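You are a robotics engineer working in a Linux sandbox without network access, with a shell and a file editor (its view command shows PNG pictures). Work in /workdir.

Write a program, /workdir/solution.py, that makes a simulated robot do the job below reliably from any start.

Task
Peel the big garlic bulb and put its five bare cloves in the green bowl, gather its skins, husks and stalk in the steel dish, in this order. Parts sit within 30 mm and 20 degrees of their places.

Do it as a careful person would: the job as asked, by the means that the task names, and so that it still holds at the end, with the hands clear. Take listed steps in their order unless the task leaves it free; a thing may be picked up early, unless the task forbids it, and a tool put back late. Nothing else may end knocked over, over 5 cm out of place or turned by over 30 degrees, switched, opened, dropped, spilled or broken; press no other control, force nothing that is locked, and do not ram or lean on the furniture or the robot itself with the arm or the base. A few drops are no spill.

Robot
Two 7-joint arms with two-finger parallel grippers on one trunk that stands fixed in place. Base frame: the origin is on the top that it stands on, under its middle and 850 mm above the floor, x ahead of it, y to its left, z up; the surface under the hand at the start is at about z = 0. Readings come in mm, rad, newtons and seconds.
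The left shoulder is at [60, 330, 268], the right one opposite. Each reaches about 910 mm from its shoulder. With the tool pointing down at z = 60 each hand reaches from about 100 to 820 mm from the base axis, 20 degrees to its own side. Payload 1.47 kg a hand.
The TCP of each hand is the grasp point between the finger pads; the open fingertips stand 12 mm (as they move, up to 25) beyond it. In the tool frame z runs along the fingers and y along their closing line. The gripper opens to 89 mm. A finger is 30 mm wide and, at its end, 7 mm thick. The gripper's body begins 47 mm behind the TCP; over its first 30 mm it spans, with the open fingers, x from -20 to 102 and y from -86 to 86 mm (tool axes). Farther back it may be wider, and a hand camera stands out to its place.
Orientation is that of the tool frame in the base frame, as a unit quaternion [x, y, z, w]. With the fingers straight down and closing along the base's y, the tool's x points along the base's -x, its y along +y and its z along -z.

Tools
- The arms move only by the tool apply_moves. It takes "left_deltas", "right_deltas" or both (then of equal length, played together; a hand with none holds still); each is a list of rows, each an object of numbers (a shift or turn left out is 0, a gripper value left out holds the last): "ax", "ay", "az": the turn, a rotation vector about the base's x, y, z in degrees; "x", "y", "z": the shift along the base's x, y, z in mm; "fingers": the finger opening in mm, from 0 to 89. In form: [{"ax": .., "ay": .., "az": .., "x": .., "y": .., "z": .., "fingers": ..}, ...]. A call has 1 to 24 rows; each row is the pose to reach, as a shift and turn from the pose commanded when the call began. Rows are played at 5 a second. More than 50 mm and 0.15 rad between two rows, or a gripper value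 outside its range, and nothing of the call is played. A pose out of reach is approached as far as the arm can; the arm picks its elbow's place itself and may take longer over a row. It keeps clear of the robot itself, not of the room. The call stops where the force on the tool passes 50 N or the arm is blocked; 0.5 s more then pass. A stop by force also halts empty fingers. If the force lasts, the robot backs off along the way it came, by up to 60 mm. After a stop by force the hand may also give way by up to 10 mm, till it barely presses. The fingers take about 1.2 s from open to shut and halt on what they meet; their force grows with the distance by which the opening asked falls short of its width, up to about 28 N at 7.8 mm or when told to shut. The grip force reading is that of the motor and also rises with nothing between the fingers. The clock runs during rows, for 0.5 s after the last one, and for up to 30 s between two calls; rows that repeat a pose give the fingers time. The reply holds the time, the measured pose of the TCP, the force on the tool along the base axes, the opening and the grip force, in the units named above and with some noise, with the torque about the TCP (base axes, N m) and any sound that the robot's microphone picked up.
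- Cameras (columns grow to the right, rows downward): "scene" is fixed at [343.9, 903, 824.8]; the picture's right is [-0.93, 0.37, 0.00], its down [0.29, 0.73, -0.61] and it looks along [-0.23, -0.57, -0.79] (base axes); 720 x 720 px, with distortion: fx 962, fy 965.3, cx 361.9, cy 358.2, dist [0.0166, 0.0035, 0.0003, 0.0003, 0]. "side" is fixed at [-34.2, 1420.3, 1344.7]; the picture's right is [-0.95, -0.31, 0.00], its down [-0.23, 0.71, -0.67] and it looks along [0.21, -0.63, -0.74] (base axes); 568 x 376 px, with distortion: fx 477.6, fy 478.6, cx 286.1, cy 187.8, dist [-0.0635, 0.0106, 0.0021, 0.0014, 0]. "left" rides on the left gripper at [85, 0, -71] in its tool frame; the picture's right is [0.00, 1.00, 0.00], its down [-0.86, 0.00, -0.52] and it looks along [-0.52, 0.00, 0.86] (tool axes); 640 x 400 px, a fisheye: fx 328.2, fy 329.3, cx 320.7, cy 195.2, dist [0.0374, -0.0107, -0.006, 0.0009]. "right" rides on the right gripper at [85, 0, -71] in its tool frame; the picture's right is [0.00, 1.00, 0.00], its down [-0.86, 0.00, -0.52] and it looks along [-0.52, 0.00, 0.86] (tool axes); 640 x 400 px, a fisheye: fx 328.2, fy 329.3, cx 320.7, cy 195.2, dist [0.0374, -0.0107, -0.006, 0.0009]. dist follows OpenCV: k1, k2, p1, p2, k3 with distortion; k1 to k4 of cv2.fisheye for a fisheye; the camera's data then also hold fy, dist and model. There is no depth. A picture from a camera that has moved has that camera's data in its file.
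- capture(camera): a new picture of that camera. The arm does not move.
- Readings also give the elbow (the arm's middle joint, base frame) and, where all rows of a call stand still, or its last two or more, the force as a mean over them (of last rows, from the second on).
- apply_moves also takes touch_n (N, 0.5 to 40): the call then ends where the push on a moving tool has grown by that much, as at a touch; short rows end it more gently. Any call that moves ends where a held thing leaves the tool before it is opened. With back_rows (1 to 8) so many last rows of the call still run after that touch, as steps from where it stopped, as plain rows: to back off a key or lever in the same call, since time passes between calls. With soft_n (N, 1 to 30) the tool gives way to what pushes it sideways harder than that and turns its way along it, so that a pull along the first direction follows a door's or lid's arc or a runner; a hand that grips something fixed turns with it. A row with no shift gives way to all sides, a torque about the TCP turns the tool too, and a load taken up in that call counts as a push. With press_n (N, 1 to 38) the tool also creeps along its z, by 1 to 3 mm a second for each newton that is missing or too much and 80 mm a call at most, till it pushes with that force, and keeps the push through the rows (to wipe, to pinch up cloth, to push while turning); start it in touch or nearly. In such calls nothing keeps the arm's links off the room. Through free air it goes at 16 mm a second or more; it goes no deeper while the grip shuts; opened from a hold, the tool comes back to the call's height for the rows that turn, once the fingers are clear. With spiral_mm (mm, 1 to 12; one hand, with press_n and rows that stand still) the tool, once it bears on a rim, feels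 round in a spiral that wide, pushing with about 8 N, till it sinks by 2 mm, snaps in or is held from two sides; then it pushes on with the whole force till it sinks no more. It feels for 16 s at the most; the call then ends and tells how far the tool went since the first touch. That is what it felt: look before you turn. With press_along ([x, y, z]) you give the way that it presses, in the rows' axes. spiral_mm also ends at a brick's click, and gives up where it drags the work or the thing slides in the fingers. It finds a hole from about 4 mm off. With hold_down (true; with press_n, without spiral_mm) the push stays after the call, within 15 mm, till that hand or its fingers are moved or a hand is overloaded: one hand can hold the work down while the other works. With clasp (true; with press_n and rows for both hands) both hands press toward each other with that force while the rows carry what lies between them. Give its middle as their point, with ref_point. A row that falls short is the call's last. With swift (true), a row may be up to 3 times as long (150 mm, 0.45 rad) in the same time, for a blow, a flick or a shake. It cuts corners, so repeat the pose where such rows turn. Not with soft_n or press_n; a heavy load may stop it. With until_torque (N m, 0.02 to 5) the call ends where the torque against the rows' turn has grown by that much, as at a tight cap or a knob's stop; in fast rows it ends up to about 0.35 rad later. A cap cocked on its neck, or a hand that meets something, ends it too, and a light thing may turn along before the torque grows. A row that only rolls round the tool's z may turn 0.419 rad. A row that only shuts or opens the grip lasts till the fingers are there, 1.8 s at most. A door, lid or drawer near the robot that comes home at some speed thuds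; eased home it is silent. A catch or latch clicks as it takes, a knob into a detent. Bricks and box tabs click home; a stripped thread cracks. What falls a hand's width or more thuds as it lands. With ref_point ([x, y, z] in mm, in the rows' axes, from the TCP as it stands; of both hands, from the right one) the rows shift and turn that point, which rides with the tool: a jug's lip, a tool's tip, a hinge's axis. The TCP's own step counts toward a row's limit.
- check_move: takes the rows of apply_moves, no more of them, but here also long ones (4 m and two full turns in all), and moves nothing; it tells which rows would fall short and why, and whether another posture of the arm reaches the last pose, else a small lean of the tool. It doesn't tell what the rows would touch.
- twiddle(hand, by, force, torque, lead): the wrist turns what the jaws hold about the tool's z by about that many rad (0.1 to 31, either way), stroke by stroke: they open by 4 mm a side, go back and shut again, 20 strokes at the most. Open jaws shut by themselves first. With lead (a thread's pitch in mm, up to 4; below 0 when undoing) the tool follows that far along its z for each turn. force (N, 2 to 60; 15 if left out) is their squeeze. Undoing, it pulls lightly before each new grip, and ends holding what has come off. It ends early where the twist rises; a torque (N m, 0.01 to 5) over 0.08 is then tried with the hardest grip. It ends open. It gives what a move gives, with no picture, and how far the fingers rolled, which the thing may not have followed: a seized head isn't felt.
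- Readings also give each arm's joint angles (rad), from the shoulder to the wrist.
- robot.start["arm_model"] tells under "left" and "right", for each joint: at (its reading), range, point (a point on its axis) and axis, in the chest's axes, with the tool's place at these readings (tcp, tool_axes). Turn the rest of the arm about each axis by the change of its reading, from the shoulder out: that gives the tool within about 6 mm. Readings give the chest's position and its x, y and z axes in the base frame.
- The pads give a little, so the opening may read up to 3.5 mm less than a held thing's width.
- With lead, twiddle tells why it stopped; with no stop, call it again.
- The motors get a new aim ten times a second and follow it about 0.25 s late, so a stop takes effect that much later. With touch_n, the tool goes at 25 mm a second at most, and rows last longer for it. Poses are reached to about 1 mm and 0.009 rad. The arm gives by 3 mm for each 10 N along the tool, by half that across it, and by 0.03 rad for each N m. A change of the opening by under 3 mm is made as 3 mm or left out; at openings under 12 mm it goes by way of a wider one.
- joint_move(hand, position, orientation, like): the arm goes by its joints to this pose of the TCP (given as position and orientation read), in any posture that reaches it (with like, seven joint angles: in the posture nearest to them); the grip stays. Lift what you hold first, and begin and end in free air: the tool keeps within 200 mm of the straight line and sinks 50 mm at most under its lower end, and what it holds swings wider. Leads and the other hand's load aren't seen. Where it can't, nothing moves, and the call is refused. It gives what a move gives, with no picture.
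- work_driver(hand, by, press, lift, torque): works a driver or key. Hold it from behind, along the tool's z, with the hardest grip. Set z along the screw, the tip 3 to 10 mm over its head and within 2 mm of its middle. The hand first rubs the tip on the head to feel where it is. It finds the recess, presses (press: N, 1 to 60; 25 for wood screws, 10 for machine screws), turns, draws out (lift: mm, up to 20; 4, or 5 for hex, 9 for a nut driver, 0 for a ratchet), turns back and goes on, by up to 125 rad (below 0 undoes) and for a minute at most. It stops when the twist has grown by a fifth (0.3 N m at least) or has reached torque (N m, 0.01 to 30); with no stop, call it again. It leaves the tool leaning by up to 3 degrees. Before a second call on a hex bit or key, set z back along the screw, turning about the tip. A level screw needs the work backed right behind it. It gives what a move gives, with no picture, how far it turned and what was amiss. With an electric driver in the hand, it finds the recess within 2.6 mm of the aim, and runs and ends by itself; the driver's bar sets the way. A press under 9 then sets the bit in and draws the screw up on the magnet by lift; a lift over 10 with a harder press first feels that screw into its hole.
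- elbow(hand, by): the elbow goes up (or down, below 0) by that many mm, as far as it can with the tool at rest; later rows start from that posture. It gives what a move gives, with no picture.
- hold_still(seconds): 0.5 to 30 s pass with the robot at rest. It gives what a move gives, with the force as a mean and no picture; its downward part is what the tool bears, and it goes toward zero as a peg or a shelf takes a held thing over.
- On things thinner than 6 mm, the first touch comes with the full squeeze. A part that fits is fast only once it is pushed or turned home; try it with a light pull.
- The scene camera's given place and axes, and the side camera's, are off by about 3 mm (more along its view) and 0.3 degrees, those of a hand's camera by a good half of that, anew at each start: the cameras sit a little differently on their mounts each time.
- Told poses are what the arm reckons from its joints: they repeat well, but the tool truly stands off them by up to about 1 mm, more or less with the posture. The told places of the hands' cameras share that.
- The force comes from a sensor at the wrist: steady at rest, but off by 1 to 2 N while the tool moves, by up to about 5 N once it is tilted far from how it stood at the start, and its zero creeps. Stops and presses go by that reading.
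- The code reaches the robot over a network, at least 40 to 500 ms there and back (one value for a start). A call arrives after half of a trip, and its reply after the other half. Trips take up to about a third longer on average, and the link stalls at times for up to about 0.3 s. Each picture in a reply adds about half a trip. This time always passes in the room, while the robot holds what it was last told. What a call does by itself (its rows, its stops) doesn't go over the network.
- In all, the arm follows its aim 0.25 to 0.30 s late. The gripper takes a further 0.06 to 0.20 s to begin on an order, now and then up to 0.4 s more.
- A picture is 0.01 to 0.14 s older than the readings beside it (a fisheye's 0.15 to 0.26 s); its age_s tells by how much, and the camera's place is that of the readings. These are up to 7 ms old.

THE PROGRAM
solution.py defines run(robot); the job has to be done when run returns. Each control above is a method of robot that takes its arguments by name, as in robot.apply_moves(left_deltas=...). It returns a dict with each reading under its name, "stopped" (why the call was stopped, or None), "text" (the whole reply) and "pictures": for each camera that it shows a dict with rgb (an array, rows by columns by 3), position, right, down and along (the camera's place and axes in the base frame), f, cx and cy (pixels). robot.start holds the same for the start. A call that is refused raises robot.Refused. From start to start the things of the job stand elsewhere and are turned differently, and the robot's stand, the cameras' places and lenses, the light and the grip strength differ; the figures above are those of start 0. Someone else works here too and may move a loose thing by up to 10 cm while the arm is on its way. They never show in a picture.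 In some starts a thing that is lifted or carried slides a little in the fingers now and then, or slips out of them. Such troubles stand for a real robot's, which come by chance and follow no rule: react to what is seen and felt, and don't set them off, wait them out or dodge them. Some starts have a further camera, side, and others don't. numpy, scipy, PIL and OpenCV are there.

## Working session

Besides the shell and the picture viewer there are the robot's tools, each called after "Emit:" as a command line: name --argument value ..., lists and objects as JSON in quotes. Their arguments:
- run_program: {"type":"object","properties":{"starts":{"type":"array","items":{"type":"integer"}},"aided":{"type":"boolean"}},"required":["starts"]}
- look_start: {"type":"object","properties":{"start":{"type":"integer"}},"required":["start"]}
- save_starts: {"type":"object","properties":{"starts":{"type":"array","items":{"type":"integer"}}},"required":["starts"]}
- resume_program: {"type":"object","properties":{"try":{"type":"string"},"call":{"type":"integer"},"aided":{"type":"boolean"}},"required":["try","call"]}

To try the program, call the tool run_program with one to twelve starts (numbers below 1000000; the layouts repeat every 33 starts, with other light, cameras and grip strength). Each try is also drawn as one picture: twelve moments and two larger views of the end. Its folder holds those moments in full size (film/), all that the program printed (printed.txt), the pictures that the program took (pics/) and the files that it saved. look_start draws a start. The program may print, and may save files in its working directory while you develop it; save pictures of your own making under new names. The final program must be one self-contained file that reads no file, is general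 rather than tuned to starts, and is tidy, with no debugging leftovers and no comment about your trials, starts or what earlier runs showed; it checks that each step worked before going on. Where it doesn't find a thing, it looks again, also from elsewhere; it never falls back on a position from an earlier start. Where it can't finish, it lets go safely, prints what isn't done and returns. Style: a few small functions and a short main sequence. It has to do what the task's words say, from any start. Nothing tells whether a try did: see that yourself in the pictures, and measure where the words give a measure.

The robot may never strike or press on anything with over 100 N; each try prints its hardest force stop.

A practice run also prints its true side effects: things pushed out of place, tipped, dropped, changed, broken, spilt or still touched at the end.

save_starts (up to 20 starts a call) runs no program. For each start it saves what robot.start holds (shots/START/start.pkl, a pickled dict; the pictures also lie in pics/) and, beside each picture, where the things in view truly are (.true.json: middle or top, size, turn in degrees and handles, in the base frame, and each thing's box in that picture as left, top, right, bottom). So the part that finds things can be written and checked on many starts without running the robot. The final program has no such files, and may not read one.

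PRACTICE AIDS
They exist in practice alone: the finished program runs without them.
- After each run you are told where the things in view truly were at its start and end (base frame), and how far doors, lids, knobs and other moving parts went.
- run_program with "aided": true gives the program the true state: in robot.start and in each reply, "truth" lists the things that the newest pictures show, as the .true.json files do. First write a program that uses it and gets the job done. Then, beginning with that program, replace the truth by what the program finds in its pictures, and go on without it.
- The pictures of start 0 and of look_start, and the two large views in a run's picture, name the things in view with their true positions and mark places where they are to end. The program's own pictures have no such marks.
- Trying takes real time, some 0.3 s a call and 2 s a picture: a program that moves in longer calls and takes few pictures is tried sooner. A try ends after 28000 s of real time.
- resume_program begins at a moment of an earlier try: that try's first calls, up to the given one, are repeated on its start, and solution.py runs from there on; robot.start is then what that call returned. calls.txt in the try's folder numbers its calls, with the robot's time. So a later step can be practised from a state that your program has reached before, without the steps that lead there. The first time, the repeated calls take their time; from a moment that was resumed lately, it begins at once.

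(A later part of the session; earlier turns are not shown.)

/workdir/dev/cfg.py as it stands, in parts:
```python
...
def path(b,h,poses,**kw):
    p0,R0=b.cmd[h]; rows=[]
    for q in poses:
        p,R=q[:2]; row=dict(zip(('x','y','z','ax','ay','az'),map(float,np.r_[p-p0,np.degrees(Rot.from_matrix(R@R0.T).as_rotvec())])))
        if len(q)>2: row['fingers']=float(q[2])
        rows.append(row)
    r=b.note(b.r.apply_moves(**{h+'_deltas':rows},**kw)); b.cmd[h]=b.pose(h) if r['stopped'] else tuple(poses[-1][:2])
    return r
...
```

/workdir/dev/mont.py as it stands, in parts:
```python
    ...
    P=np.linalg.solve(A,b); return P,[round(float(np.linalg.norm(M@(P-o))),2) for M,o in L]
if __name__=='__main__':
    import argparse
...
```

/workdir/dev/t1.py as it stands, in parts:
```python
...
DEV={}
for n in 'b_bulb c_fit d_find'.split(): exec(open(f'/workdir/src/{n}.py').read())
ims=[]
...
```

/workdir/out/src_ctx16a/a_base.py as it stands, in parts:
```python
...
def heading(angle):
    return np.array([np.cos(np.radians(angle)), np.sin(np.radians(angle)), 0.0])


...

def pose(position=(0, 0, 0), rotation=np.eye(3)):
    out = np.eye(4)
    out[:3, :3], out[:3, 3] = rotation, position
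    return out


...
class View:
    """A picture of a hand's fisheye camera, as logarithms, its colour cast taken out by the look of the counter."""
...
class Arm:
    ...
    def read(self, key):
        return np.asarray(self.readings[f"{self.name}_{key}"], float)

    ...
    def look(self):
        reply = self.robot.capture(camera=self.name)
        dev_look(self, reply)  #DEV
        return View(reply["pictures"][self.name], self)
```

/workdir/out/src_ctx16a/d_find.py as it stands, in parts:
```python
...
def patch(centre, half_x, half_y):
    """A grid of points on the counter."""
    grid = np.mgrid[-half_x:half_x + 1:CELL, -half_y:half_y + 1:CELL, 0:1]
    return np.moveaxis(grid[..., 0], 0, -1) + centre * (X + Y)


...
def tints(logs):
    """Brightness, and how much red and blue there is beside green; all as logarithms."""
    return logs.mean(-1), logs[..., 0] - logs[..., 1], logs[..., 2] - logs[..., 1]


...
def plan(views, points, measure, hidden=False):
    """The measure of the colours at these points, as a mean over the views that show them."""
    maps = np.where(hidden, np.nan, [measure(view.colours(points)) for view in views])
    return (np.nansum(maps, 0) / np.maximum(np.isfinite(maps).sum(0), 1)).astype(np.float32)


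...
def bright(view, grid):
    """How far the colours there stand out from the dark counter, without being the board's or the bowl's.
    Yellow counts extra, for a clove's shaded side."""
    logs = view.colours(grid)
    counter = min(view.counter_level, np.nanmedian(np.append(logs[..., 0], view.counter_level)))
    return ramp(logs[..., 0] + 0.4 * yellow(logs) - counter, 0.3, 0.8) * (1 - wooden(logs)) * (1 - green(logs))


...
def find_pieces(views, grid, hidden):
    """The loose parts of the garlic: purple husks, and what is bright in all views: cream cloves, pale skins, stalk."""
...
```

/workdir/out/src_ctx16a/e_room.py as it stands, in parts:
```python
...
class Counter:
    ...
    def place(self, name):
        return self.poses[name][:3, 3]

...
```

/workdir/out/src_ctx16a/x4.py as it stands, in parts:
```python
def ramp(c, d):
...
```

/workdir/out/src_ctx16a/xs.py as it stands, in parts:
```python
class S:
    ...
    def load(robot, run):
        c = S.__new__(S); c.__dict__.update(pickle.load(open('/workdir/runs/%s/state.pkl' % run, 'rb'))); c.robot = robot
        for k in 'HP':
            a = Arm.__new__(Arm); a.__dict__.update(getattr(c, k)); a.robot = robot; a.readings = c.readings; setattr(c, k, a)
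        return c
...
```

Emit:
run_program --starts '[19800,19803,19805,19806,19809,19812,19815,19817,19820,19823,19827,19830]'

```text
start 19800: the program ran to its end; ended at 1289 s after 831 calls; force stops 0; side effects: none; picture: runs/132_start19800/film.png
truly, at the start (base frame, mm): bowl middle [256.0, 72.0, 34.0], turned -173.0 degrees; steel dish middle [185.0, 521.0, 30.0], turned -138.0 degrees; purple garlic husk middle [192.0, 251.0, 38.0], turned -82.0 degrees; purple garlic husk middle [199.0, 268.0, 38.0], turned -82.0 degrees; purple garlic husk middle [187.0, 282.0, 38.0], turned -82.0 degrees; purple garlic husk middle [166.0, 276.0, 38.0], turned -82.0 degrees; purple garlic husk middle [170.0, 251.0, 38.0], turned -82.0 degrees; big garlic skin middle [185.0, 250.0, 32.0], turned -82.0 degrees; big garlic skin middle [180.0, 281.0, 32.0], turned -82.0 degrees; big garlic stalk middle [183.0, 266.0, 52.0], turned -82.0 degrees
truly, at the end (base frame, mm): bowl middle [256.0, 72.0, 34.0], turned -173.0 degrees; big garlic clove middle [252.0, 48.0, 10.0], turned 61.0 degrees; big garlic clove middle [279.0, 72.0, 10.0], turned -50.0 degrees; big garlic clove middle [263.0, 84.0, 14.0], turned -89.0 degrees; big garlic clove middle [239.0, 82.0, 9.0], turned 10.0 degrees; big garlic clove middle [261.0, 63.0, 18.0], turned -51.0 degrees; steel dish middle [185.0, 521.0, 30.0], turned -138.0 degrees; purple garlic husk middle [152.0, 564.0, 28.0], turned -90.0 degrees; purple garlic husk middle [226.0, 525.0, 14.0], turned -26.0 degrees; purple garlic husk middle [211.0, 494.0, 15.0], turned 180.0 degrees; purple garlic husk middle [200.0, 577.0, 17.0], turned -31.0 degrees; purple garlic husk middle [163.0, 516.0,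 22.0], turned -134.0 degrees; big garlic skin middle [134.0, 489.0, 19.0], turned 106.0 degrees; big garlic skin middle [154.0, 558.0, 18.0], turned -56.0 degrees; big garlic stalk middle [187.0, 508.0, 11.0], turned -31.0 degrees; mortar middle [248.0, -612.0, 45.0], turned -90.0 degrees

start 19803: the program ran to its end; ended at 1331 s after 903 calls; force stops 0; side effects: none; picture: runs/132_start19803/film.png
truly, at the start (base frame, mm): bowl middle [384.0, -285.0, 34.0], turned 54.0 degrees; steel dish middle [191.0, 60.0, 30.0], turned -42.0 degrees; purple garlic husk middle [208.0, -218.0, 38.0], turned -78.0 degrees; purple garlic husk middle [214.0, -201.0, 38.0], turned -78.0 degrees; purple garlic husk middle [201.0, -187.0, 38.0], turned -78.0 degrees; purple garlic husk middle [180.0, -195.0, 38.0], turned -78.0 degrees; purple garlic husk middle [186.0, -220.0, 38.0], turned -78.0 degrees; big garlic skin middle [201.0, -220.0, 32.0], turned -78.0 degrees; big garlic skin middle [194.0, -189.0, 32.0], turned -78.0 degrees; big garlic stalk middle [198.0, -204.0, 52.0], turned -78.0 degrees
truly, at the end (base frame, mm): bowl middle [384.0, -285.0, 34.0], turned 54.0 degrees; big garlic clove middle [417.0, -289.0, 12.0], turned -167.0 degrees; big garlic clove middle [388.0, -266.0, 15.0], turned 34.0 degrees; big garlic clove middle [372.0, -299.0, 10.0], turned -30.0 degrees; big garlic clove middle [391.0, -304.0, 14.0], turned -107.0 degrees; big garlic clove middle [384.0, -287.0, 12.0], turned 143.0 degrees; steel dish middle [230.0, 0.0, 30.0], turned -34.0 degrees; purple garlic husk middle [242.0, -9.0, 9.0], turned -149.0 degrees; purple garlic husk middle [220.0, 67.0, 13.0], turned -152.0 degrees; purple garlic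 husk middle [257.0, 24.0, 15.0], turned 48.0 degrees; purple garlic husk middle [252.0, -53.0, 29.0], turned -177.0 degrees; purple garlic husk middle [197.0, -41.0, 7.0], turned 56.0 degrees; big garlic skin middle [246.0, -65.0, 21.0], turned -111.0 degrees; big garlic skin middle [184.0, 25.0, 19.0], turned 24.0 degrees; big garlic stalk middle [255.0, 10.0, 11.0], turned -120.0 degrees; garlic bulb middle [292.0, 534.0, 27.0], turned -104.0 degrees

start 19805: the program ran to its end; ended at 2126 s after 1057 calls; force stops 0; side effects: none; picture: runs/132_start19805/film.png
truly, at the start (base frame, mm): bowl middle [394.0, -206.0, 34.0], turned -1.0 degrees; steel dish middle [238.0, 82.0, 30.0], turned -112.0 degrees; purple garlic husk middle [185.0, -129.0, 38.0], turned -91.0 degrees; purple garlic husk middle [195.0, -114.0, 38.0], turned -91.0 degrees; purple garlic husk middle [186.0, -98.0, 38.0], turned -91.0 degrees; purple garlic husk middle [164.0, -100.0, 38.0], turned -91.0 degrees; purple garlic husk middle [164.0, -126.0, 38.0], turned -91.0 degrees; big garlic skin middle [178.0, -129.0, 32.0], turned -91.0 degrees; big garlic skin middle [179.0, -98.0, 32.0], turned -91.0 degrees; big garlic stalk middle [178.0, -113.0, 52.0], turned -91.0 degrees; little garlic board middle [178.0, -113.0, 4.0], turned -91.0 degrees
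truly, at the end (base frame, mm): bowl middle [394.0, -206.0, 34.0], turned -1.0 degrees; big garlic clove middle [401.0, -191.0, 12.0], turned -162.0 degrees; big garlic clove middle [490.0, -253.0, 8.0], turned 28.0 degrees; big garlic clove middle [410.0, -216.0, 15.0], turned -147.0 degrees; big garlic clove middle [373.0, -211.0, 9.0], turned -57.0 degrees; big garlic clove middle [390.0, -208.0, 16.0], turned -105.0 degrees; steel dish middle [238.0, 82.0, 30.0], turned -112.0 degrees; purple garlic husk middle [288.0, 118.0, 15.0], turned 53.0 degrees; purple garlic husk middle [197.0, 93.0, 13.0], turned -166.0 degrees; purple garlic husk middle [227.0, 142.0, 25.0], turned 13.0 degrees; purple garlic husk middle [186.0, 54.0, 17.0], turned -157.0 degrees; purple garlic husk middle [287.0, 90.0, 16.0], turned 76.0 degrees; big garlic skin middle [242.0, 113.0, 19.0], turned 50.0 degrees; big garlic skin middle [257.0, 42.0, 24.0], turned 174.0 degrees; big garlic stalk middle [225.0, 70.0, 11.0], turned 28.0 degrees; garlic bulb middle [290.0, 661.0, 27.0], turned -109.0 degrees
At 939 s the right hand has lost its hold.
Not known to be in the bowl: 1 clove(s).

start 19806: the program ran to its end; ended at 1493 s after 786 calls; force stops 0; side effects: none; picture: runs/132_start19806/film.png
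truly, at the start (base frame, mm): bowl middle [447.0, -222.0, 34.0], turned 137.0 degrees; steel dish middle [200.0, 77.0, 30.0], turned 130.0 degrees; purple garlic husk middle [198.0, -151.0, 38.0], turned -83.0 degrees; purple garlic husk middle [205.0, -134.0, 38.0], turned -83.0 degrees; purple garlic husk middle [194.0, -119.0, 38.0], turned -83.0 degrees; purple garlic husk middle [173.0, -125.0, 38.0], turned -83.0 degrees; purple garlic husk middle [176.0, -151.0, 38.0], turned -83.0 degrees; big garlic skin middle [191.0, -152.0, 32.0], turned -83.0 degrees; big garlic skin middle [187.0, -120.0, 32.0], turned -83.0 degrees; big garlic stalk middle [189.0, -136.0, 52.0], turned -83.0 degrees; little garlic board middle [189.0, -136.0, 4.0], turned -83.0 degrees
truly, at the end (base frame, mm): bowl middle [447.0, -222.0, 34.0], turned 137.0 degrees; big garlic clove middle [443.0, -201.0, 10.0], turned -65.0 degrees; big garlic clove middle [423.0, -226.0, 13.0], turned 88.0 degrees; big garlic clove middle [472.0, -213.0, 11.0], turned -36.0 degrees; big garlic clove middle [452.0, -223.0, 10.0], turned 127.0 degrees; big garlic clove middle [437.0, -242.0, 9.0], turned -45.0 degrees; steel dish middle [200.0, 77.0, 30.0], turned 130.0 degrees; purple garlic husk middle [166.0, 50.0, 15.0], turned 73.0 degrees; purple garlic husk middle [195.0, 140.0, 14.0], turned -144.0 degrees; purple garlic husk middle [243.0, 114.0, 12.0], turned -100.0 degrees; purple garlic husk middle [193.0, 10.0, 16.0], turned -8.0 degrees; purple garlic husk middle [139.0, 83.0, 23.0], turned -169.0 degrees; big garlic skin middle [213.0, 84.0, 17.0], turned 152.0 degrees; big garlic skin middle [157.0, 111.0, 19.0], turned 43.0 degrees; big garlic stalk middle [181.0, 64.0,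 11.0], turned 157.0 degrees; garlic bulb middle [279.0, 594.0, 27.0], turned -91.0 degrees

start 19809: the program ran to its end; ended at 1527 s after 967 calls; force stops 0; side effects: none; picture: runs/132_start19809/film.png
truly, at the start (base frame, mm): bowl middle [217.0, -211.0, 34.0], turned -115.0 degrees; steel dish middle [254.0, 211.0, 30.0], turned 60.0 degrees; purple garlic husk middle [239.0, -25.0, 38.0], turned -78.0 degrees; purple garlic husk middle [245.0, -8.0, 38.0], turned -78.0 degrees; purple garlic husk middle [233.0, 6.0, 38.0], turned -78.0 degrees; purple garlic husk middle [212.0, -2.0, 38.0], turned -78.0 degrees; purple garlic husk middle [217.0, -27.0, 38.0], turned -78.0 degrees; big garlic skin middle [232.0, -27.0, 32.0], turned -78.0 degrees; big garlic skin middle [226.0, 4.0, 32.0], turned -78.0 degrees; big garlic stalk middle [229.0, -11.0, 52.0], turned -78.0 degrees; little garlic board middle [229.0, -11.0, 4.0], turned -78.0 degrees
truly, at the end (base frame, mm): bowl middle [217.0, -211.0, 34.0], turned -115.0 degrees; big garlic clove middle [190.0, -194.0, 11.0], turned -13.0 degrees; big garlic clove middle [223.0, -188.0, 14.0], turned 135.0 degrees; big garlic clove middle [207.0, -206.0, 13.0], turned 30.0 degrees; big garlic clove middle [239.0, -201.0, 14.0], turned 14.0 degrees; big garlic clove middle [215.0, -226.0, 16.0], turned 164.0 degrees; steel dish middle [254.0, 211.0, 30.0], turned 60.0 degrees; purple garlic husk middle [294.0, 223.0, 16.0], turned 73.0 degrees; purple garlic husk middle [230.0, 235.0, 22.0], turned 101.0 degrees; purple garlic husk middle [279.0, 199.0, 15.0], turned 37.0 degrees; purple garlic husk middle [198.0, 184.0, 23.0], turned 25.0 degrees; purple garlic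 husk middle [232.0, 279.0, 14.0], turned 115.0 degrees; big garlic skin middle [192.0, 203.0, 21.0], turned 128.0 degrees; big garlic skin middle [266.0, 247.0, 17.0], turned 85.0 degrees; big garlic stalk middle [239.0, 201.0, 11.0], turned 160.0 degrees; little garlic board middle [229.0, -11.0, 4.0], turned -78.0 degrees

start 19812: the program ran to its end; ended at 1286 s after 823 calls; force stops 0; side effects: none; picture: runs/132_start19812/film.png
truly, at the start (base frame, mm): bowl middle [253.0, -304.0, 34.0], turned -46.0 degrees; steel dish middle [186.0, 115.0, 30.0], turned -58.0 degrees; purple garlic husk middle [212.0, -118.0, 38.0], turned -86.0 degrees; purple garlic husk middle [221.0, -101.0, 38.0], turned -86.0 degrees; purple garlic husk middle [210.0, -86.0, 38.0], turned -86.0 degrees; purple garlic husk middle [189.0, -91.0, 38.0], turned -86.0 degrees; purple garlic husk middle [191.0, -117.0, 38.0], turned -86.0 degrees; big garlic skin middle [206.0, -118.0, 32.0], turned -86.0 degrees; big garlic skin middle [203.0, -87.0, 32.0], turned -86.0 degrees; big garlic stalk middle [204.0, -103.0, 52.0], turned -86.0 degrees; little garlic board middle [204.0, -103.0, 4.0], turned -86.0 degrees
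truly, at the end (base frame, mm): bowl middle [253.0, -304.0, 34.0], turned -46.0 degrees; big garlic clove middle [264.0, -305.0, 15.0], turned -104.0 degrees; big garlic clove middle [241.0, -318.0, 19.0], turned 151.0 degrees; big garlic clove middle [264.0, -276.0, 17.0], turned 98.0 degrees; big garlic clove middle [231.0, -297.0, 14.0], turned -119.0 degrees; big garlic clove middle [259.0, -331.0, 9.0], turned 17.0 degrees; steel dish middle [186.0, 115.0, 30.0], turned -58.0 degrees; purple garlic husk middle [158.0, 103.0, 15.0], turned 46.0 degrees; purple garlic husk middle [193.0, 178.0, 14.0], turned -131.0 degrees; purple garlic husk middle [220.0, 132.0, 15.0], turned 45.0 degrees; purple garlic husk middle [187.0, 50.0, 14.0], turned 168.0 degrees; purple garlic husk middle [106.0, 139.0, 7.0], turned -171.0 degrees; big garlic skin middle [222.0, 90.0, 17.0], turned 28.0 degrees; big garlic skin middle [147.0, 155.0, 19.0], turned 72.0 degrees; big garlic stalk middle [213.0, 109.0, 11.0], turned 51.0 degrees; garlic bulb middle [271.0, 641.0, 27.0], turned -114.0 degrees

start 19815: the program ran to its end; ended at 1210 s after 820 calls; force stops 0; side effects: none; picture: runs/132_start19815/film.png
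truly, at the start (base frame, mm): bowl middle [274.0, -206.0, 34.0], turned -96.0 degrees; steel dish middle [234.0, 200.0, 30.0], turned -108.0 degrees; purple garlic husk middle [180.0, -29.0, 38.0], turned -73.0 degrees; purple garlic husk middle [184.0, -11.0, 38.0], turned -73.0 degrees; purple garlic husk middle [171.0, 1.0, 38.0], turned -73.0 degrees; purple garlic husk middle [151.0, -8.0, 38.0], turned -73.0 degrees; purple garlic husk middle [158.0, -33.0, 38.0], turned -73.0 degrees; big garlic skin middle [173.0, -31.0, 32.0], turned -73.0 degrees; big garlic skin middle [164.0, -1.0, 32.0], turned -73.0 degrees; big garlic stalk middle [169.0, -16.0, 52.0], turned -73.0 degrees; little garlic board middle [169.0, -16.0, 4.0], turned -73.0 degrees
truly, at the end (base frame, mm): bowl middle [274.0, -206.0, 34.0], turned -96.0 degrees; big garlic clove middle [295.0, -195.0, 13.0], turned -89.0 degrees; big garlic clove middle [253.0, -218.0, 15.0], turned -122.0 degrees; big garlic clove middle [248.0, -200.0, 16.0], turned 110.0 degrees; big garlic clove middle [279.0, -175.0, 9.0], turned 150.0 degrees; big garlic clove middle [274.0, -214.0, 16.0], turned 109.0 degrees; steel dish middle [234.0, 200.0, 30.0], turned -108.0 degrees; purple garlic husk middle [203.0, 175.0, 12.0], turned 106.0 degrees; purple garlic husk middle [202.0, 224.0, 13.0], turned 88.0 degrees; purple garlic husk middle [262.0, 194.0, 15.0], turned 63.0 degrees; purple garlic husk middle [262.0, 211.0, 23.0], turned 86.0 degrees; purple garlic husk middle [226.0, 279.0, 16.0], turned 105.0 degrees; big garlic skin middle [233.0, 157.0, 19.0], turned 26.0 degrees; big garlic skin middle [238.0, 230.0, 19.0], turned 69.0 degrees; big garlic stalk middle [253.0, 179.0, 11.0],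 turned -130.0 degrees; little garlic board middle [169.0, -16.0, 4.0], turned -73.0 degrees

start 19817: the program ran to its end; ended at 1613 s after 961 calls; force stops 0; side effects: none; picture: runs/132_start19817/film.png
truly, at the start (base frame, mm): bowl middle [110.0, 150.0, 34.0], turned 3.0 degrees; steel dish middle [236.0, 513.0, 30.0], turned -27.0 degrees; purple garlic husk middle [238.0, 290.0, 38.0], turned -90.0 degrees; purple garlic husk middle [247.0, 305.0, 38.0], turned -90.0 degrees; purple garlic husk middle [238.0, 321.0, 38.0], turned -90.0 degrees; purple garlic husk middle [216.0, 319.0, 38.0], turned -91.0 degrees; purple garlic husk middle [216.0, 293.0, 38.0], turned -91.0 degrees; big garlic skin middle [231.0, 290.0, 32.0], turned -91.0 degrees; big garlic skin middle [231.0, 321.0, 32.0], turned -91.0 degrees; big garlic stalk middle [231.0, 306.0, 52.0], turned -91.0 degrees
truly, at the end (base frame, mm): bowl middle [110.0, 150.0, 34.0], turned 3.0 degrees; big garlic clove middle [103.0, 141.0, 10.0], turned 118.0 degrees; big garlic clove middle [137.0, 142.0, 11.0], turned -72.0 degrees; big garlic clove middle [107.0, 173.0, 15.0], turned 85.0 degrees; big garlic clove middle [116.0, 158.0, 23.0], turned -10.0 degrees; big garlic clove middle [101.0, 118.0, 17.0], turned 136.0 degrees; steel dish middle [236.0, 513.0, 30.0], turned -27.0 degrees; purple garlic husk middle [247.0, 493.0, 15.0], turned -143.0 degrees; purple garlic husk middle [203.0, 550.0, 13.0], turned 10.0 degrees; purple garlic husk middle [261.0, 546.0, 15.0], turned 88.0 degrees; purple garlic husk middle [222.0, 480.0, 17.0], turned 138.0 degrees; purple garlic husk middle [238.0, 518.0, 24.0], turned -78.0 degrees; big garlic skin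 middle [269.0, 503.0, 19.0], turned 123.0 degrees; big garlic skin middle [171.0, 531.0, 24.0], turned -35.0 degrees; big garlic stalk middle [181.0, 505.0, 11.0], turned -47.0 degrees; mortar middle [248.0, -612.0, 45.0], turned -90.0 degrees
At 1416 s the left hand has lost its hold.

start 19820: the program ran to its end; ended at 1561 s after 1027 calls; force stops 0; side effects: none; picture: runs/132_start19820/film.png
truly, at the start (base frame, mm): bowl middle [345.0, -323.0, 34.0], turned 84.0 degrees; steel dish middle [201.0, 113.0, 30.0], turned -137.0 degrees; purple garlic husk middle [210.0, -115.0, 38.0], turned -101.0 degrees; purple garlic husk middle [223.0, -101.0, 38.0], turned -101.0 degrees; purple garlic husk middle [217.0, -84.0, 38.0], turned -101.0 degrees; purple garlic husk middle [195.0, -83.0, 38.0], turned -101.0 degrees; purple garlic husk middle [189.0, -108.0, 38.0], turned -101.0 degrees; big garlic skin middle [203.0, -114.0, 32.0], turned -101.0 degrees; big garlic skin middle [210.0, -83.0, 32.0], turned -101.0 degrees; big garlic stalk middle [207.0, -98.0, 52.0], turned -101.0 degrees; little garlic board middle [207.0, -98.0, 4.0], turned -101.0 degrees
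truly, at the end (base frame, mm): bowl middle [345.0, -323.0, 34.0], turned 84.0 degrees; big garlic clove middle [344.0, -352.0, 11.0], turned 111.0 degrees; big garlic clove middle [361.0, -337.0, 15.0], turned 136.0 degrees; big garlic clove middle [349.0, -316.0, 10.0], turned -52.0 degrees; big garlic clove middle [334.0, -294.0, 9.0], turned -70.0 degrees; big garlic clove middle [338.0, -330.0, 20.0], turned 93.0 degrees; steel dish middle [201.0, 113.0, 30.0], turned -137.0 degrees; purple garlic husk middle [201.0, 201.0, 23.0], turned 75.0 degrees; purple garlic husk middle [268.0, 114.0, 14.0], turned -139.0 degrees; purple garlic husk middle [231.0, 78.0, 15.0], turned -39.0 degrees; purple garlic husk middle [131.0, 99.0, 17.0], turned 85.0 degrees; purple garlic husk middle [193.0, 145.0, 17.0], turned -112.0 degrees; big garlic skin middle [179.0, 88.0, 19.0], turned 3.0 degrees; big garlic skin middle [225.0, 144.0, 19.0], turned 51.0 degrees; big garlic stalk middle [209.0, 114.0, 11.0], turned 17.0 degrees; garlic bulb middle [255.0, 626.0, 27.0], turned -113.0 degrees

start 19823: the program ran to its end; ended at 1366 s after 761 calls; force stops 0; side effects: none; picture: runs/132_start19823/film.png
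truly, at the start (base frame, mm): bowl middle [345.0, 100.0, 34.0], turned 95.0 degrees; big garlic clove middle [233.0, 287.0, 26.0], turned -66.0 degrees; steel dish middle [112.0, 534.0, 30.0], turned -54.0 degrees; purple garlic husk middle [246.0, 259.0, 38.0], turned -66.0 degrees; purple garlic husk middle [248.0, 278.0, 38.0], turned -66.0 degrees; purple garlic husk middle [233.0, 288.0, 38.0], turned -66.0 degrees; purple garlic husk middle [214.0, 277.0, 38.0], turned -66.0 degrees; purple garlic husk middle [225.0, 253.0, 38.0], turned -66.0 degrees; big garlic skin middle [239.0, 257.0, 32.0], turned -66.0 degrees; big garlic skin middle [226.0, 285.0, 32.0], turned -66.0 degrees; big garlic stalk middle [233.0, 271.0, 52.0], turned -66.0 degrees; little garlic board middle [233.0, 271.0, 4.0], turned -66.0 degrees
truly, at the end (base frame, mm): bowl middle [345.0, 100.0, 34.0], turned 95.0 degrees; big garlic clove middle [343.0, 118.0, 15.0], turned -88.0 degrees; big garlic clove middle [333.0, 99.0, 19.0], turned -34.0 degrees; big garlic clove middle [328.0, 84.0, 15.0], turned -57.0 degrees; big garlic clove middle [370.0, 107.0, 17.0], turned -6.0 degrees; big garlic clove middle [375.0, 88.0, 10.0], turned 107.0 degrees; steel dish middle [113.0, 534.0, 30.0], turned -54.0 degrees; purple garlic husk middle [75.0, 539.0, 12.0], turned -160.0 degrees; purple garlic husk middle [127.0, 611.0, 20.0], turned -30.0 degrees; purple garlic husk middle [131.0, 569.0, 22.0], turned 168.0 degrees; purple garlic husk middle [141.0, 465.0, 17.0], turned 170.0 degrees; purple garlic husk middle [60.0, 517.0, 14.0], turned 158.0 degrees; big garlic skin middle [135.0, 487.0, 24.0], turned 128.0 degrees; big garlic skin middle [119.0, 559.0, 17.0], turned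 -164.0 degrees; big garlic stalk middle [148.0, 526.0, 11.0], turned -58.0 degrees; mortar middle [248.0, -612.0, 45.0], turned -90.0 degrees

start 19827: the program ran to its end; ended at 1315 s after 802 calls; force stops 0; side effects: none; picture: runs/132_start19827/film.png
truly, at the start (base frame, mm): bowl middle [248.0, -284.0, 34.0], turned 73.0 degrees; steel dish middle [250.0, 140.0, 30.0], turned 118.0 degrees; purple garlic husk middle [179.0, -106.0, 38.0], turned -118.0 degrees; purple garlic husk middle [195.0, -96.0, 38.0], turned -118.0 degrees; purple garlic husk middle [194.0, -78.0, 38.0], turned -118.0 degrees; purple garlic husk middle [174.0, -70.0, 38.0], turned -118.0 degrees; purple garlic husk middle [161.0, -93.0, 38.0], turned -118.0 degrees; big garlic skin middle [173.0, -102.0, 32.0], turned -118.0 degrees; big garlic skin middle [188.0, -75.0, 32.0], turned -118.0 degrees; big garlic stalk middle [181.0, -88.0, 52.0], turned -118.0 degrees; little garlic board middle [181.0, -88.0, 4.0], turned -118.0 degrees
truly, at the end (base frame, mm): bowl middle [248.0, -284.0, 34.0], turned 73.0 degrees; big garlic clove middle [251.0, -293.0, 15.0], turned 87.0 degrees; big garlic clove middle [276.0, -284.0, 12.0], turned -107.0 degrees; big garlic clove middle [228.0, -289.0, 10.0], turned 144.0 degrees; big garlic clove middle [254.0, -252.0, 10.0], turned 13.0 degrees; big garlic clove middle [255.0, -280.0, 13.0], turned -30.0 degrees; steel dish middle [250.0, 140.0, 30.0], turned 118.0 degrees; purple garlic husk middle [221.0, 129.0, 15.0], turned 44.0 degrees; purple garlic husk middle [284.0, 199.0, 13.0], turned 32.0 degrees; purple garlic husk middle [310.0, 150.0, 12.0], turned -154.0 degrees; purple garlic husk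 middle [182.0, 163.0, 13.0], turned 20.0 degrees; purple garlic husk middle [245.0, 83.0, 17.0], turned 49.0 degrees; big garlic skin middle [281.0, 120.0, 17.0], turned 47.0 degrees; big garlic skin middle [222.0, 175.0, 19.0], turned 67.0 degrees; big garlic stalk middle [269.0, 136.0, 11.0], turned -120.0 degrees; garlic bulb middle [285.0, 665.0, 27.0], turned -73.0 degrees

start 19830: the program ran to its end; ended at 1443 s after 935 calls; force stops 0; side effects: none; picture: runs/132_start19830/film.png
truly, at the start (base frame, mm): bowl middle [194.0, 133.0, 34.0], turned 101.0 degrees; big garlic clove middle [194.0, -92.0, 26.0], turned 84.0 degrees; big garlic clove middle [201.0, -107.0, 26.0], turned 84.0 degrees; big garlic clove middle [221.0, -107.0, 26.0], turned 84.0 degrees; steel dish middle [302.0, -310.0, 30.0], turned -111.0 degrees; purple garlic husk middle [203.0, -77.0, 38.0], turned 84.0 degrees; purple garlic husk middle [192.0, -92.0, 38.0], turned 84.0 degrees; purple garlic husk middle [200.0, -109.0, 38.0], turned 84.0 degrees; purple garlic husk middle [222.0, -108.0, 38.0], turned 84.0 degrees; purple garlic husk middle [225.0, -82.0, 38.0], turned 84.0 degrees; big garlic skin middle [210.0, -78.0, 32.0], turned 84.0 degrees; big garlic skin middle [207.0, -109.0, 32.0], turned 84.0 degrees; big garlic stalk middle [209.0, -94.0, 52.0], turned 84.0 degrees; little garlic board middle [209.0, -94.0, 4.0], turned 84.0 degrees
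truly, at the end (base frame, mm): bowl middle [194.0, 133.0, 34.0], turned 101.0 degrees; big garlic clove middle [182.0, 128.0, 15.0], turned 53.0 degrees; big garlic clove middle [205.0, 110.0, 15.0], turned 87.0 degrees; big garlic clove middle [192.0, 138.0, 15.0], turned 0.0 degrees; big garlic clove middle [178.0, 161.0, 10.0], turned -168.0 degrees; big garlic clove middle [221.0, 132.0, 9.0], turned 36.0 degrees; steel dish middle [302.0, -310.0, 30.0], turned -111.0 degrees; purple garlic husk middle [341.0, -297.0, 9.0], turned 57.0 degrees; purple garlic husk middle [309.0, -313.0, 14.0], turned 35.0 degrees; purple garlic husk middle [253.0, -287.0, 10.0], turned 158.0 degrees; purple garlic husk middle [279.0, -296.0, 7.0], turned 107.0 degrees; purple garlic husk middle [233.0, -349.0, 7.0], turned -76.0 degrees; big garlic skin middle [281.0, -362.0, 19.0], turned -102.0 degrees; big garlic skin middle [315.0, -254.0, 19.0], turned -68.0 degrees; big garlic stalk middle [305.0, -321.0, 11.0], turned 92.0 degrees; ramekin middle [400.0, 760.0, 23.0], turned 90.0 degrees
At 1179 s the right hand has lost its hold.
```

```bash
cd /workdir && md5sum solution.py && python3 - <<'E'
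import numpy as np
R={19800:((256,72),[(252,48),(279,72),(263,84),(239,82),(261,63)],(185,521,-138),[(152,564),(226,525),(211,494),(200,577),(163,516),(134,489),(154,558),(187,508)]),
19803:((384,-285),[(417,-289),(388,-266),(372,-299),(391,-304),(384,-287)],(230,0,-34),[(242,-9),(220,67),(257,24),(252,-53),(197,-41),(246,-65),(184,25),(255,10)]),
19805:((394,-206),[(401,-191),(490,-253),(410,-216),(373,-211),(390,-208)],(238,82,-112),[(288,118),(197,93),(227,142),(186,54),(287,90),(242,113),(257,42),(225,70)]),
19806:((447,-222),[(443,-201),(423,-226),(472,-213),(452,-223),(437,-242)],(200,77,130),[(166,50),(195,140),(243,114),(193,10),(139,83),(213,84),(157,111),(181,64)]),
19809:((217,-211),[(190,-194),(223,-188),(207,-206),(239,-201),(215,-226)],(254,211,60),[(294,223),(230,235),(279,199),(198,184),(232,279),(192,203),(266,247),(239,201)]),
19812:((253,-304),[(264,-305),(241,-318),(264,-276),(231,-297),(259,-331)],(186,115,-58),[(158,103),(193,178),(220,132),(187,50),(106,139),(222,90),(147,155),(213,109)]),
19815:((274,-206),[(295,-195),(253,-218),(248,-200),(279,-175),(274,-214)],(234,200,-108),[(203,175),(202,224),(262,194),(262,211),(226,279),(233,157),(238,230),(253,179)]),
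19817:((110,150),[(103,141),(137,142),(107,173),(116,158),(101,118)],(236,513,-27),[(247,493),(203,550),(261,546),(222,480),(238,518),(269,503),(171,531),(181,505)]),
19820:((345,-323),[(344,-352),(361,-337),(349,-316),(334,-294),(338,-330)],(201,113,-137),[(201,201),(268,114),(231,78),(131,99),(193,145),(179,88),(225,144),(209,114)]),
19823:((345,100),[(343,118),(333,99),(328,84),(370,107),(375,88)],(113,534,-54),[(75,539),(127,611),(131,569),(141,465),(60,517),(135,487),(119,559),(148,526)]),
19827:((248,-284),[(251,-293),(276,-284),(228,-289),(254,-252),(255,-280)],(250,140,118),[(221,129),(284,199),(310,150),(182,163),(245,83),(281,120),(222,175),(269,136)]),
19830:((194,133),[(182,128),(205,110),(192,138),(178,161),(221,132)],(302,-310,-111),[(341,-297),(309,-313),(253,-287),(279,-296),(233,-349),(281,-362),(315,-254),(305,-321)])}
for k,(b,c,d,p) in R.items():
    a=np.radians(d[2]); M=np.array([[np.cos(a),np.sin(a)],[-np.sin(a),np.cos(a)]])
    l=abs((np.array(p)-d[:2])@M.T).max(0)
    print(k,'clove r max %.0f'%np.linalg.norm(np.array(c)-b,axis=1).max(),'peel max',l.round())
E
cat runs/132_start19805/printed.txt; ls runs/132_start19805/film; awk '$2>900 && $2<1000' runs/132_start19805/calls.txt; ls runs/132_start19805/pics | wc -l
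```

```text
0325de1f3226fa8be6b0ffc91df31fd1  solution.py
19800 clove r max 24 peel max [59. 54.]
19803 clove r max 33 peel max [52. 52.]
19805 clove r max 107 peel max [52. 42.]
19806 clove r max 27 peel max [54. 57.]
19809 clove r max 32 peel max [51. 53.]
19812 clove r max 30 peel max [63. 55.]
19815 clove r max 31 peel max [73. 38.]
19817 clove r max 33 peel max [66. 41.]
19820 clove r max 31 peel max [61. 64.]
19823 clove r max 32 peel max [72. 57.]
19827 clove r max 33 peel max [52. 58.]
19830 clove r max 32 peel max [61. 54.]
At 939 s the right hand has lost its hold.
Not known to be in the bowl: 1 clove(s).
00_0s.png
01_53s.png
02_121s.png
03_190s.png
04_298s.png
05_464s.png
06_710s.png
07_876s.png
08_1087s.png
09_1344s.png
10_1747s.png
11_2126s.png
495 901.1 s joint_move
496 902.9 s apply_moves
497 905.2 s apply_moves
498 906.7 s apply_moves
499 908.5 s apply_moves
500 910.3 s apply_moves
501 915.0 s joint_move
502 915.5 s capture
503 919.3 s joint_move
504 919.7 s capture
505 921.6 s apply_moves
506 924.6 s joint_move
507 926.4 s apply_moves
508 929.0 s apply_moves
509 930.8 s apply_moves
510 932.6 s apply_moves
511 934.1 s apply_moves
512 936.0 s apply_moves
513 939.2 s joint_move
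514 940.4 s apply_moves
515 944.0 s joint_move
516 944.4 s capture
517 948.2 s joint_move
518 948.6 s capture
519 952.4 s joint_move
520 954.0 s apply_moves
521 955.6 s apply_moves
522 957.1 s apply_moves
523 958.7 s apply_moves
524 960.1 s apply_moves
525 962.6 s joint_move
526 963.0 s capture
527 967.6 s joint_move
528 968.0 s capture
529 971.3 s joint_move
530 971.7 s capture
531 979.0 s joint_move
532 979.5 s capture
533 983.9 s joint_move
534 986.3 s joint_move
535 986.8 s capture
536 990.5 s joint_move
537 991.0 s capture
538 993.3 s apply_moves
539 995.0 s joint_move
540 997.1 s apply_moves
541 999.6 s apply_moves
510
```

View /workdir/runs/132_start19805/film.png

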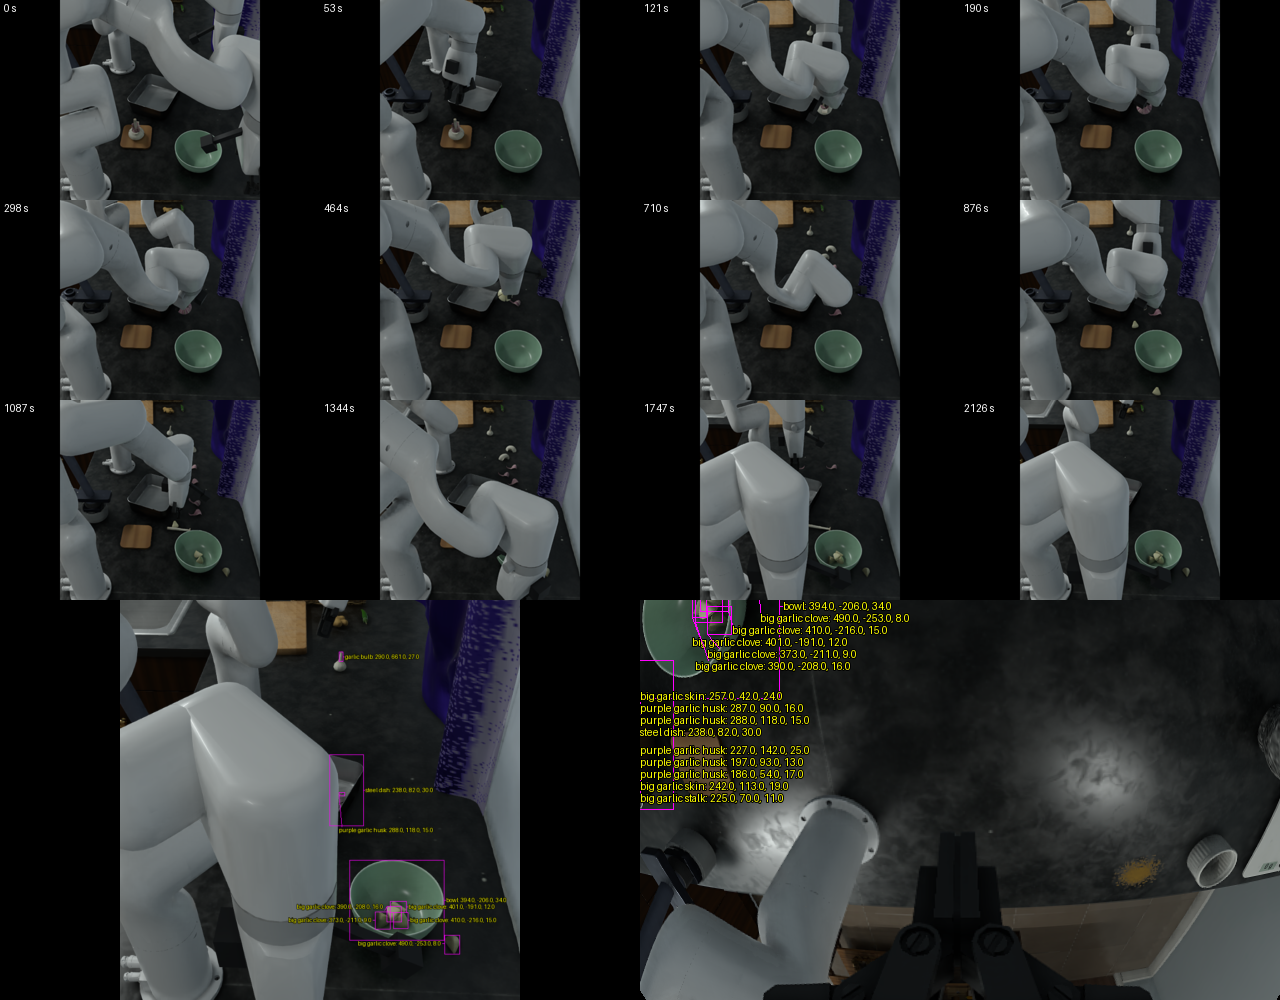

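```bash
cd /workdir && ls shots | tr '\n' ' '; cat > dev/wall.py <<'E'
import pickle, numpy as np, cv2, glob, os
tiles=[]
seen=set()
for s in sorted(map(int,os.listdir('shots'))):
    if s%33 in seen or not os.path.exists(f'shots/{s}/start.pkl'): continue
    seen.add(s%33)
    d=pickle.load(open(f'shots/{s}/start.pkl','rb'))
    acc=[]
    xs=np.arange(750,300,-3.);ys=np.arange(700,-700,-3.)
    P=np.stack([*np.meshgrid(xs,ys,indexing='ij'),np.zeros((len(xs),len(ys)))],-1)
    out=np.zeros((*P.shape[:2],3),np.uint8)
    for cam in ('scene','side','left','right'):
        if cam not in d['pictures']: continue
        p=d['pictures'][cam]; A=np.array([p['right'],p['down'],p['along']]); L=(P-p['position'])@A.T
        if cam in('left','right'):
            r=np.linalg.norm(L[...,:2],axis=-1,keepdims=True); th=np.arctan2(r,L[...,2:]); k=p['dist']
            uv=L[...,:2]/r*th*(1+k[0]*th**2+k[1]*th**4+k[2]*th**6+k[3]*th**8)*p['f']+[p['cx'],p['cy']]
        else:
            uv=L[...,:2]/L[...,2:]*p['f']+[p['cx'],p['cy']]
        im=cv2.remap(np.asarray(p['rgb']),uv.astype(np.float32),None,cv2.INTER_LINEAR)
        m=im.sum(-1)>0
        if cam in('left','right') or True: out[m]=im[m]
    out=np.clip(out*1.5,0,255).astype(np.uint8)
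    for x,c in((500,(255,0,0)),(600,(0,255,0))):
        out[int((750-x)/3),::4]=c
    cv2.putText(out,str(s%33),(3,14),0,0.5,(255,255,0))
    tiles.append(out)
while len(tiles)%3: tiles.append(0*tiles[0])
rows=[np.hstack(tiles[i:i+3]) for i in range(0,len(tiles),3)]
cv2.imwrite('out/wall.png',np.vstack(rows)[...,::-1])
E
python3 dev/wall.py
```

```text
0 1 10 11 12 13 14 15 16 17 18 19 2 20 21 22 23 24 25 26 27 28 29 3 30 31 32 33 34 35 4 5 6 66 67 7 8 9 
```

View /workdir/out/wall.png

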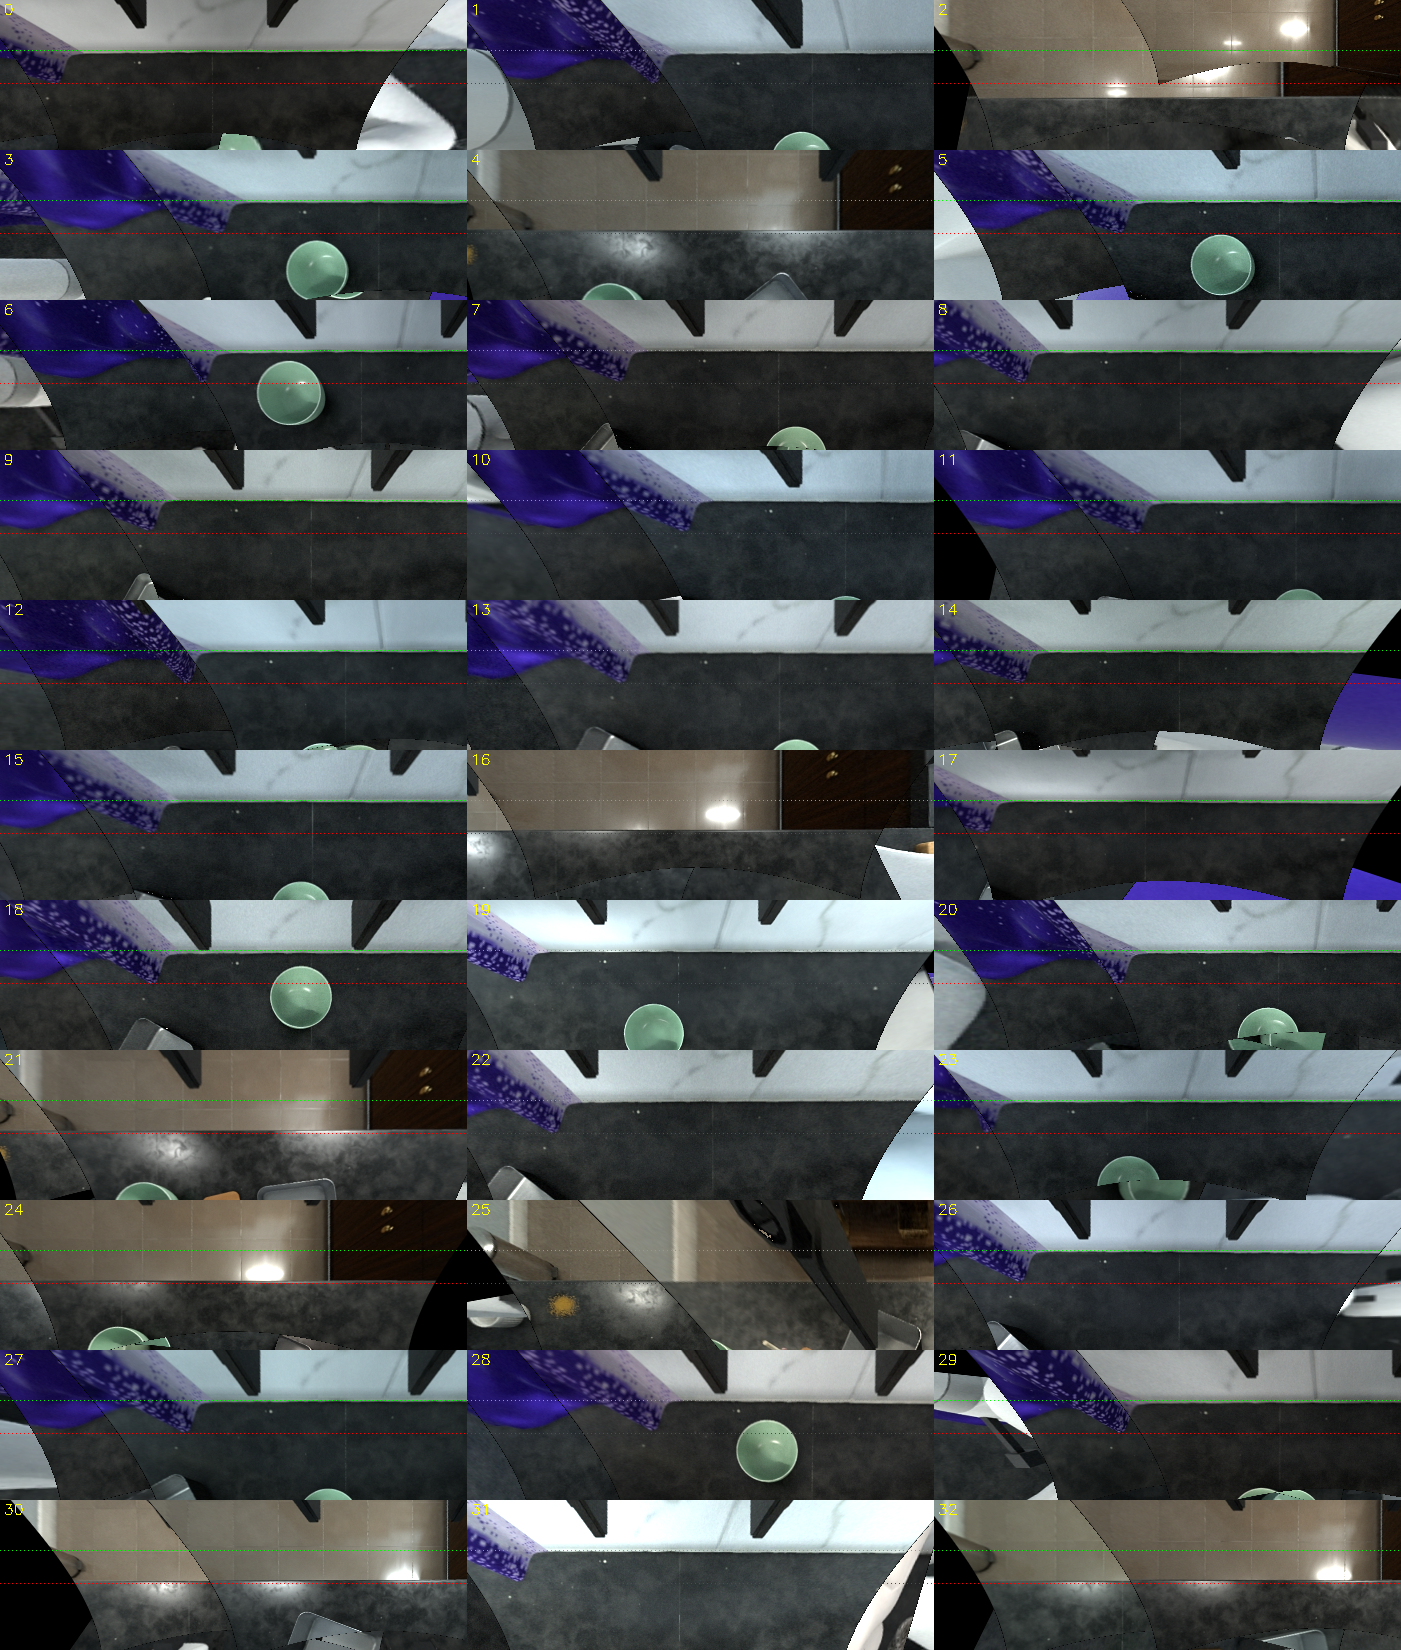

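```bash
cd /workdir && cat runs/132_start19805/pics/$(ls runs/132_start19805/pics | sed -n 20p | sed 's/png/json/'); echo; ls runs/132_start19805/pics | head -12; ls -d runs/*/pics | wc -l; nproc; cat > dev/far.py <<'E'
import sys, glob, json, re
from multiprocessing import Pool
src=''.join(open(f'/workdir/src/{n}.py').read()+'\n' for n in 'a_base dev b_bulb c_fit d_find e_room'.split())
exec(src)
class A:
    camera_offset=np.zeros(3)
    def gap(self): return 30
def load(f):
    p=json.load(open(f[:-3]+'json')); p['rgb']=cv2.imread(f)[...,::-1]; return View(p,A())
def go(run):
    fs=sorted((f for f in glob.glob(run+'/pics/*.png') if f.endswith(('left.png','right.png'))),key=lambda f:int(f.split('/')[-1].split('_')[0]))
    out=[];n=0
    for a,b in zip(fs,fs[1:]):
        if a.split('_')[-1]!=b.split('_')[-1]: continue
        pa,pb=(json.load(open(f[:-3]+'json')) for f in (a,b))
        if min(pa['position'][2],pb['position'][2])<250 or max(pa['along'][2],pb['along'][2])>-0.75: continue
        mid=(np.array(pa['position'])+pb['position'])/2
        if mid[0]<290 or np.linalg.norm(np.array(pa['position'])-pb['position'])<60: continue
        views=[load(a),load(b)]; grid=patch(np.array([480,mid[1],0]),140,200); n+=1
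        for p in find_pieces(views,grid,np.zeros((2,*grid.shape[:2]),bool)):
            if p.place[0]>480:
                ringp=p.place+np.array([[40*heading(t) for t in range(0,360,10)]])
                bl=plan(views,ringp,lambda l: ramp(tints(l)[2],0.2,0.35)).mean()
                br=np.nanmean([bright(v,ringp) for v in views])
                wd=plan(views,ringp,wooden).mean()
                out.append((a.split('/')[-1],p.kind,np.round(p.place[:2]).tolist(),len(p.points)*4,'blue %.2f bright %.2f wood %.2f'%(bl,br,wd)))
    return run,n,out
if __name__=='__main__':
    import warnings; warnings.simplefilter('ignore')
    with Pool(8) as P:
        for run,n,out in P.imap(go,sorted(glob.glob('runs/132_*')+glob.glob('runs/127_*'))):
            print(run,n,len(out))
            for o in out[:9]: print('   ',*o)
E
time timeout 500 python3 dev/far.py
```

```text
{"position": [317.7, -10.7, 245.6], "right": [0.0628, -0.9274, 0.3687], "down": [-0.733, 0.2079, 0.6477], "along": [-0.6774, -0.3109, -0.6667], "f": 328.2, "cx": 320.7, "cy": 195.2, "fy": 329.3, "dist": [0.0374, -0.0107, -0.006, 0.0009], "model": "fisheye", "age_s": 0.237}
000_left.json
000_left.png
000_right.json
000_right.png
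000_scene.json
000_scene.png
000_side.json
000_side.png
011_left.json
011_left.png
013_left.json
013_left.png
15
2
runs/127_start13201 0 0
runs/127_start13202 0 0
runs/127_start13204 0 0
runs/127_start13207 0 0
runs/127_start13210 0 0
runs/127_start13213 0 0
runs/127_start13216 0 0
runs/127_start13219 0 0
runs/127_start13222 0 0
runs/127_start13225 0 0
runs/127_start13228 0 0
runs/127_start13231 0 0
runs/132_start19800 29 0
runs/132_start19803 46 0
runs/132_start19805 105 6
    593_right.png clove [491.0, -254.0] 216 blue 0.00 bright 0.01 wood 0.00
    663_right.png clove [491.0, -252.0] 216 blue 0.00 bright 0.02 wood 0.00
    726_right.png clove [488.0, -251.0] 352 blue 0.00 bright 0.03 wood 0.00
    763_right.png clove [487.0, -255.0] 508 blue 0.00 bright 0.01 wood 0.00
    1030_right.png clove [488.0, -251.0] 340 blue 0.00 bright 0.03 wood 0.00
    1067_right.png clove [487.0, -254.0] 508 blue 0.00 bright 0.00 wood 0.00
runs/132_start19806 41 0
runs/132_start19809 30 0
runs/132_start19812 19 0
runs/132_start19815 19 0
runs/132_start19817 29 0
runs/132_start19820 38 0
runs/132_start19823 32 0
runs/132_start19827 19 0
runs/132_start19830 31 0
real	0m17.211s
user	0m29.143s
sys	0m1.565s
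```

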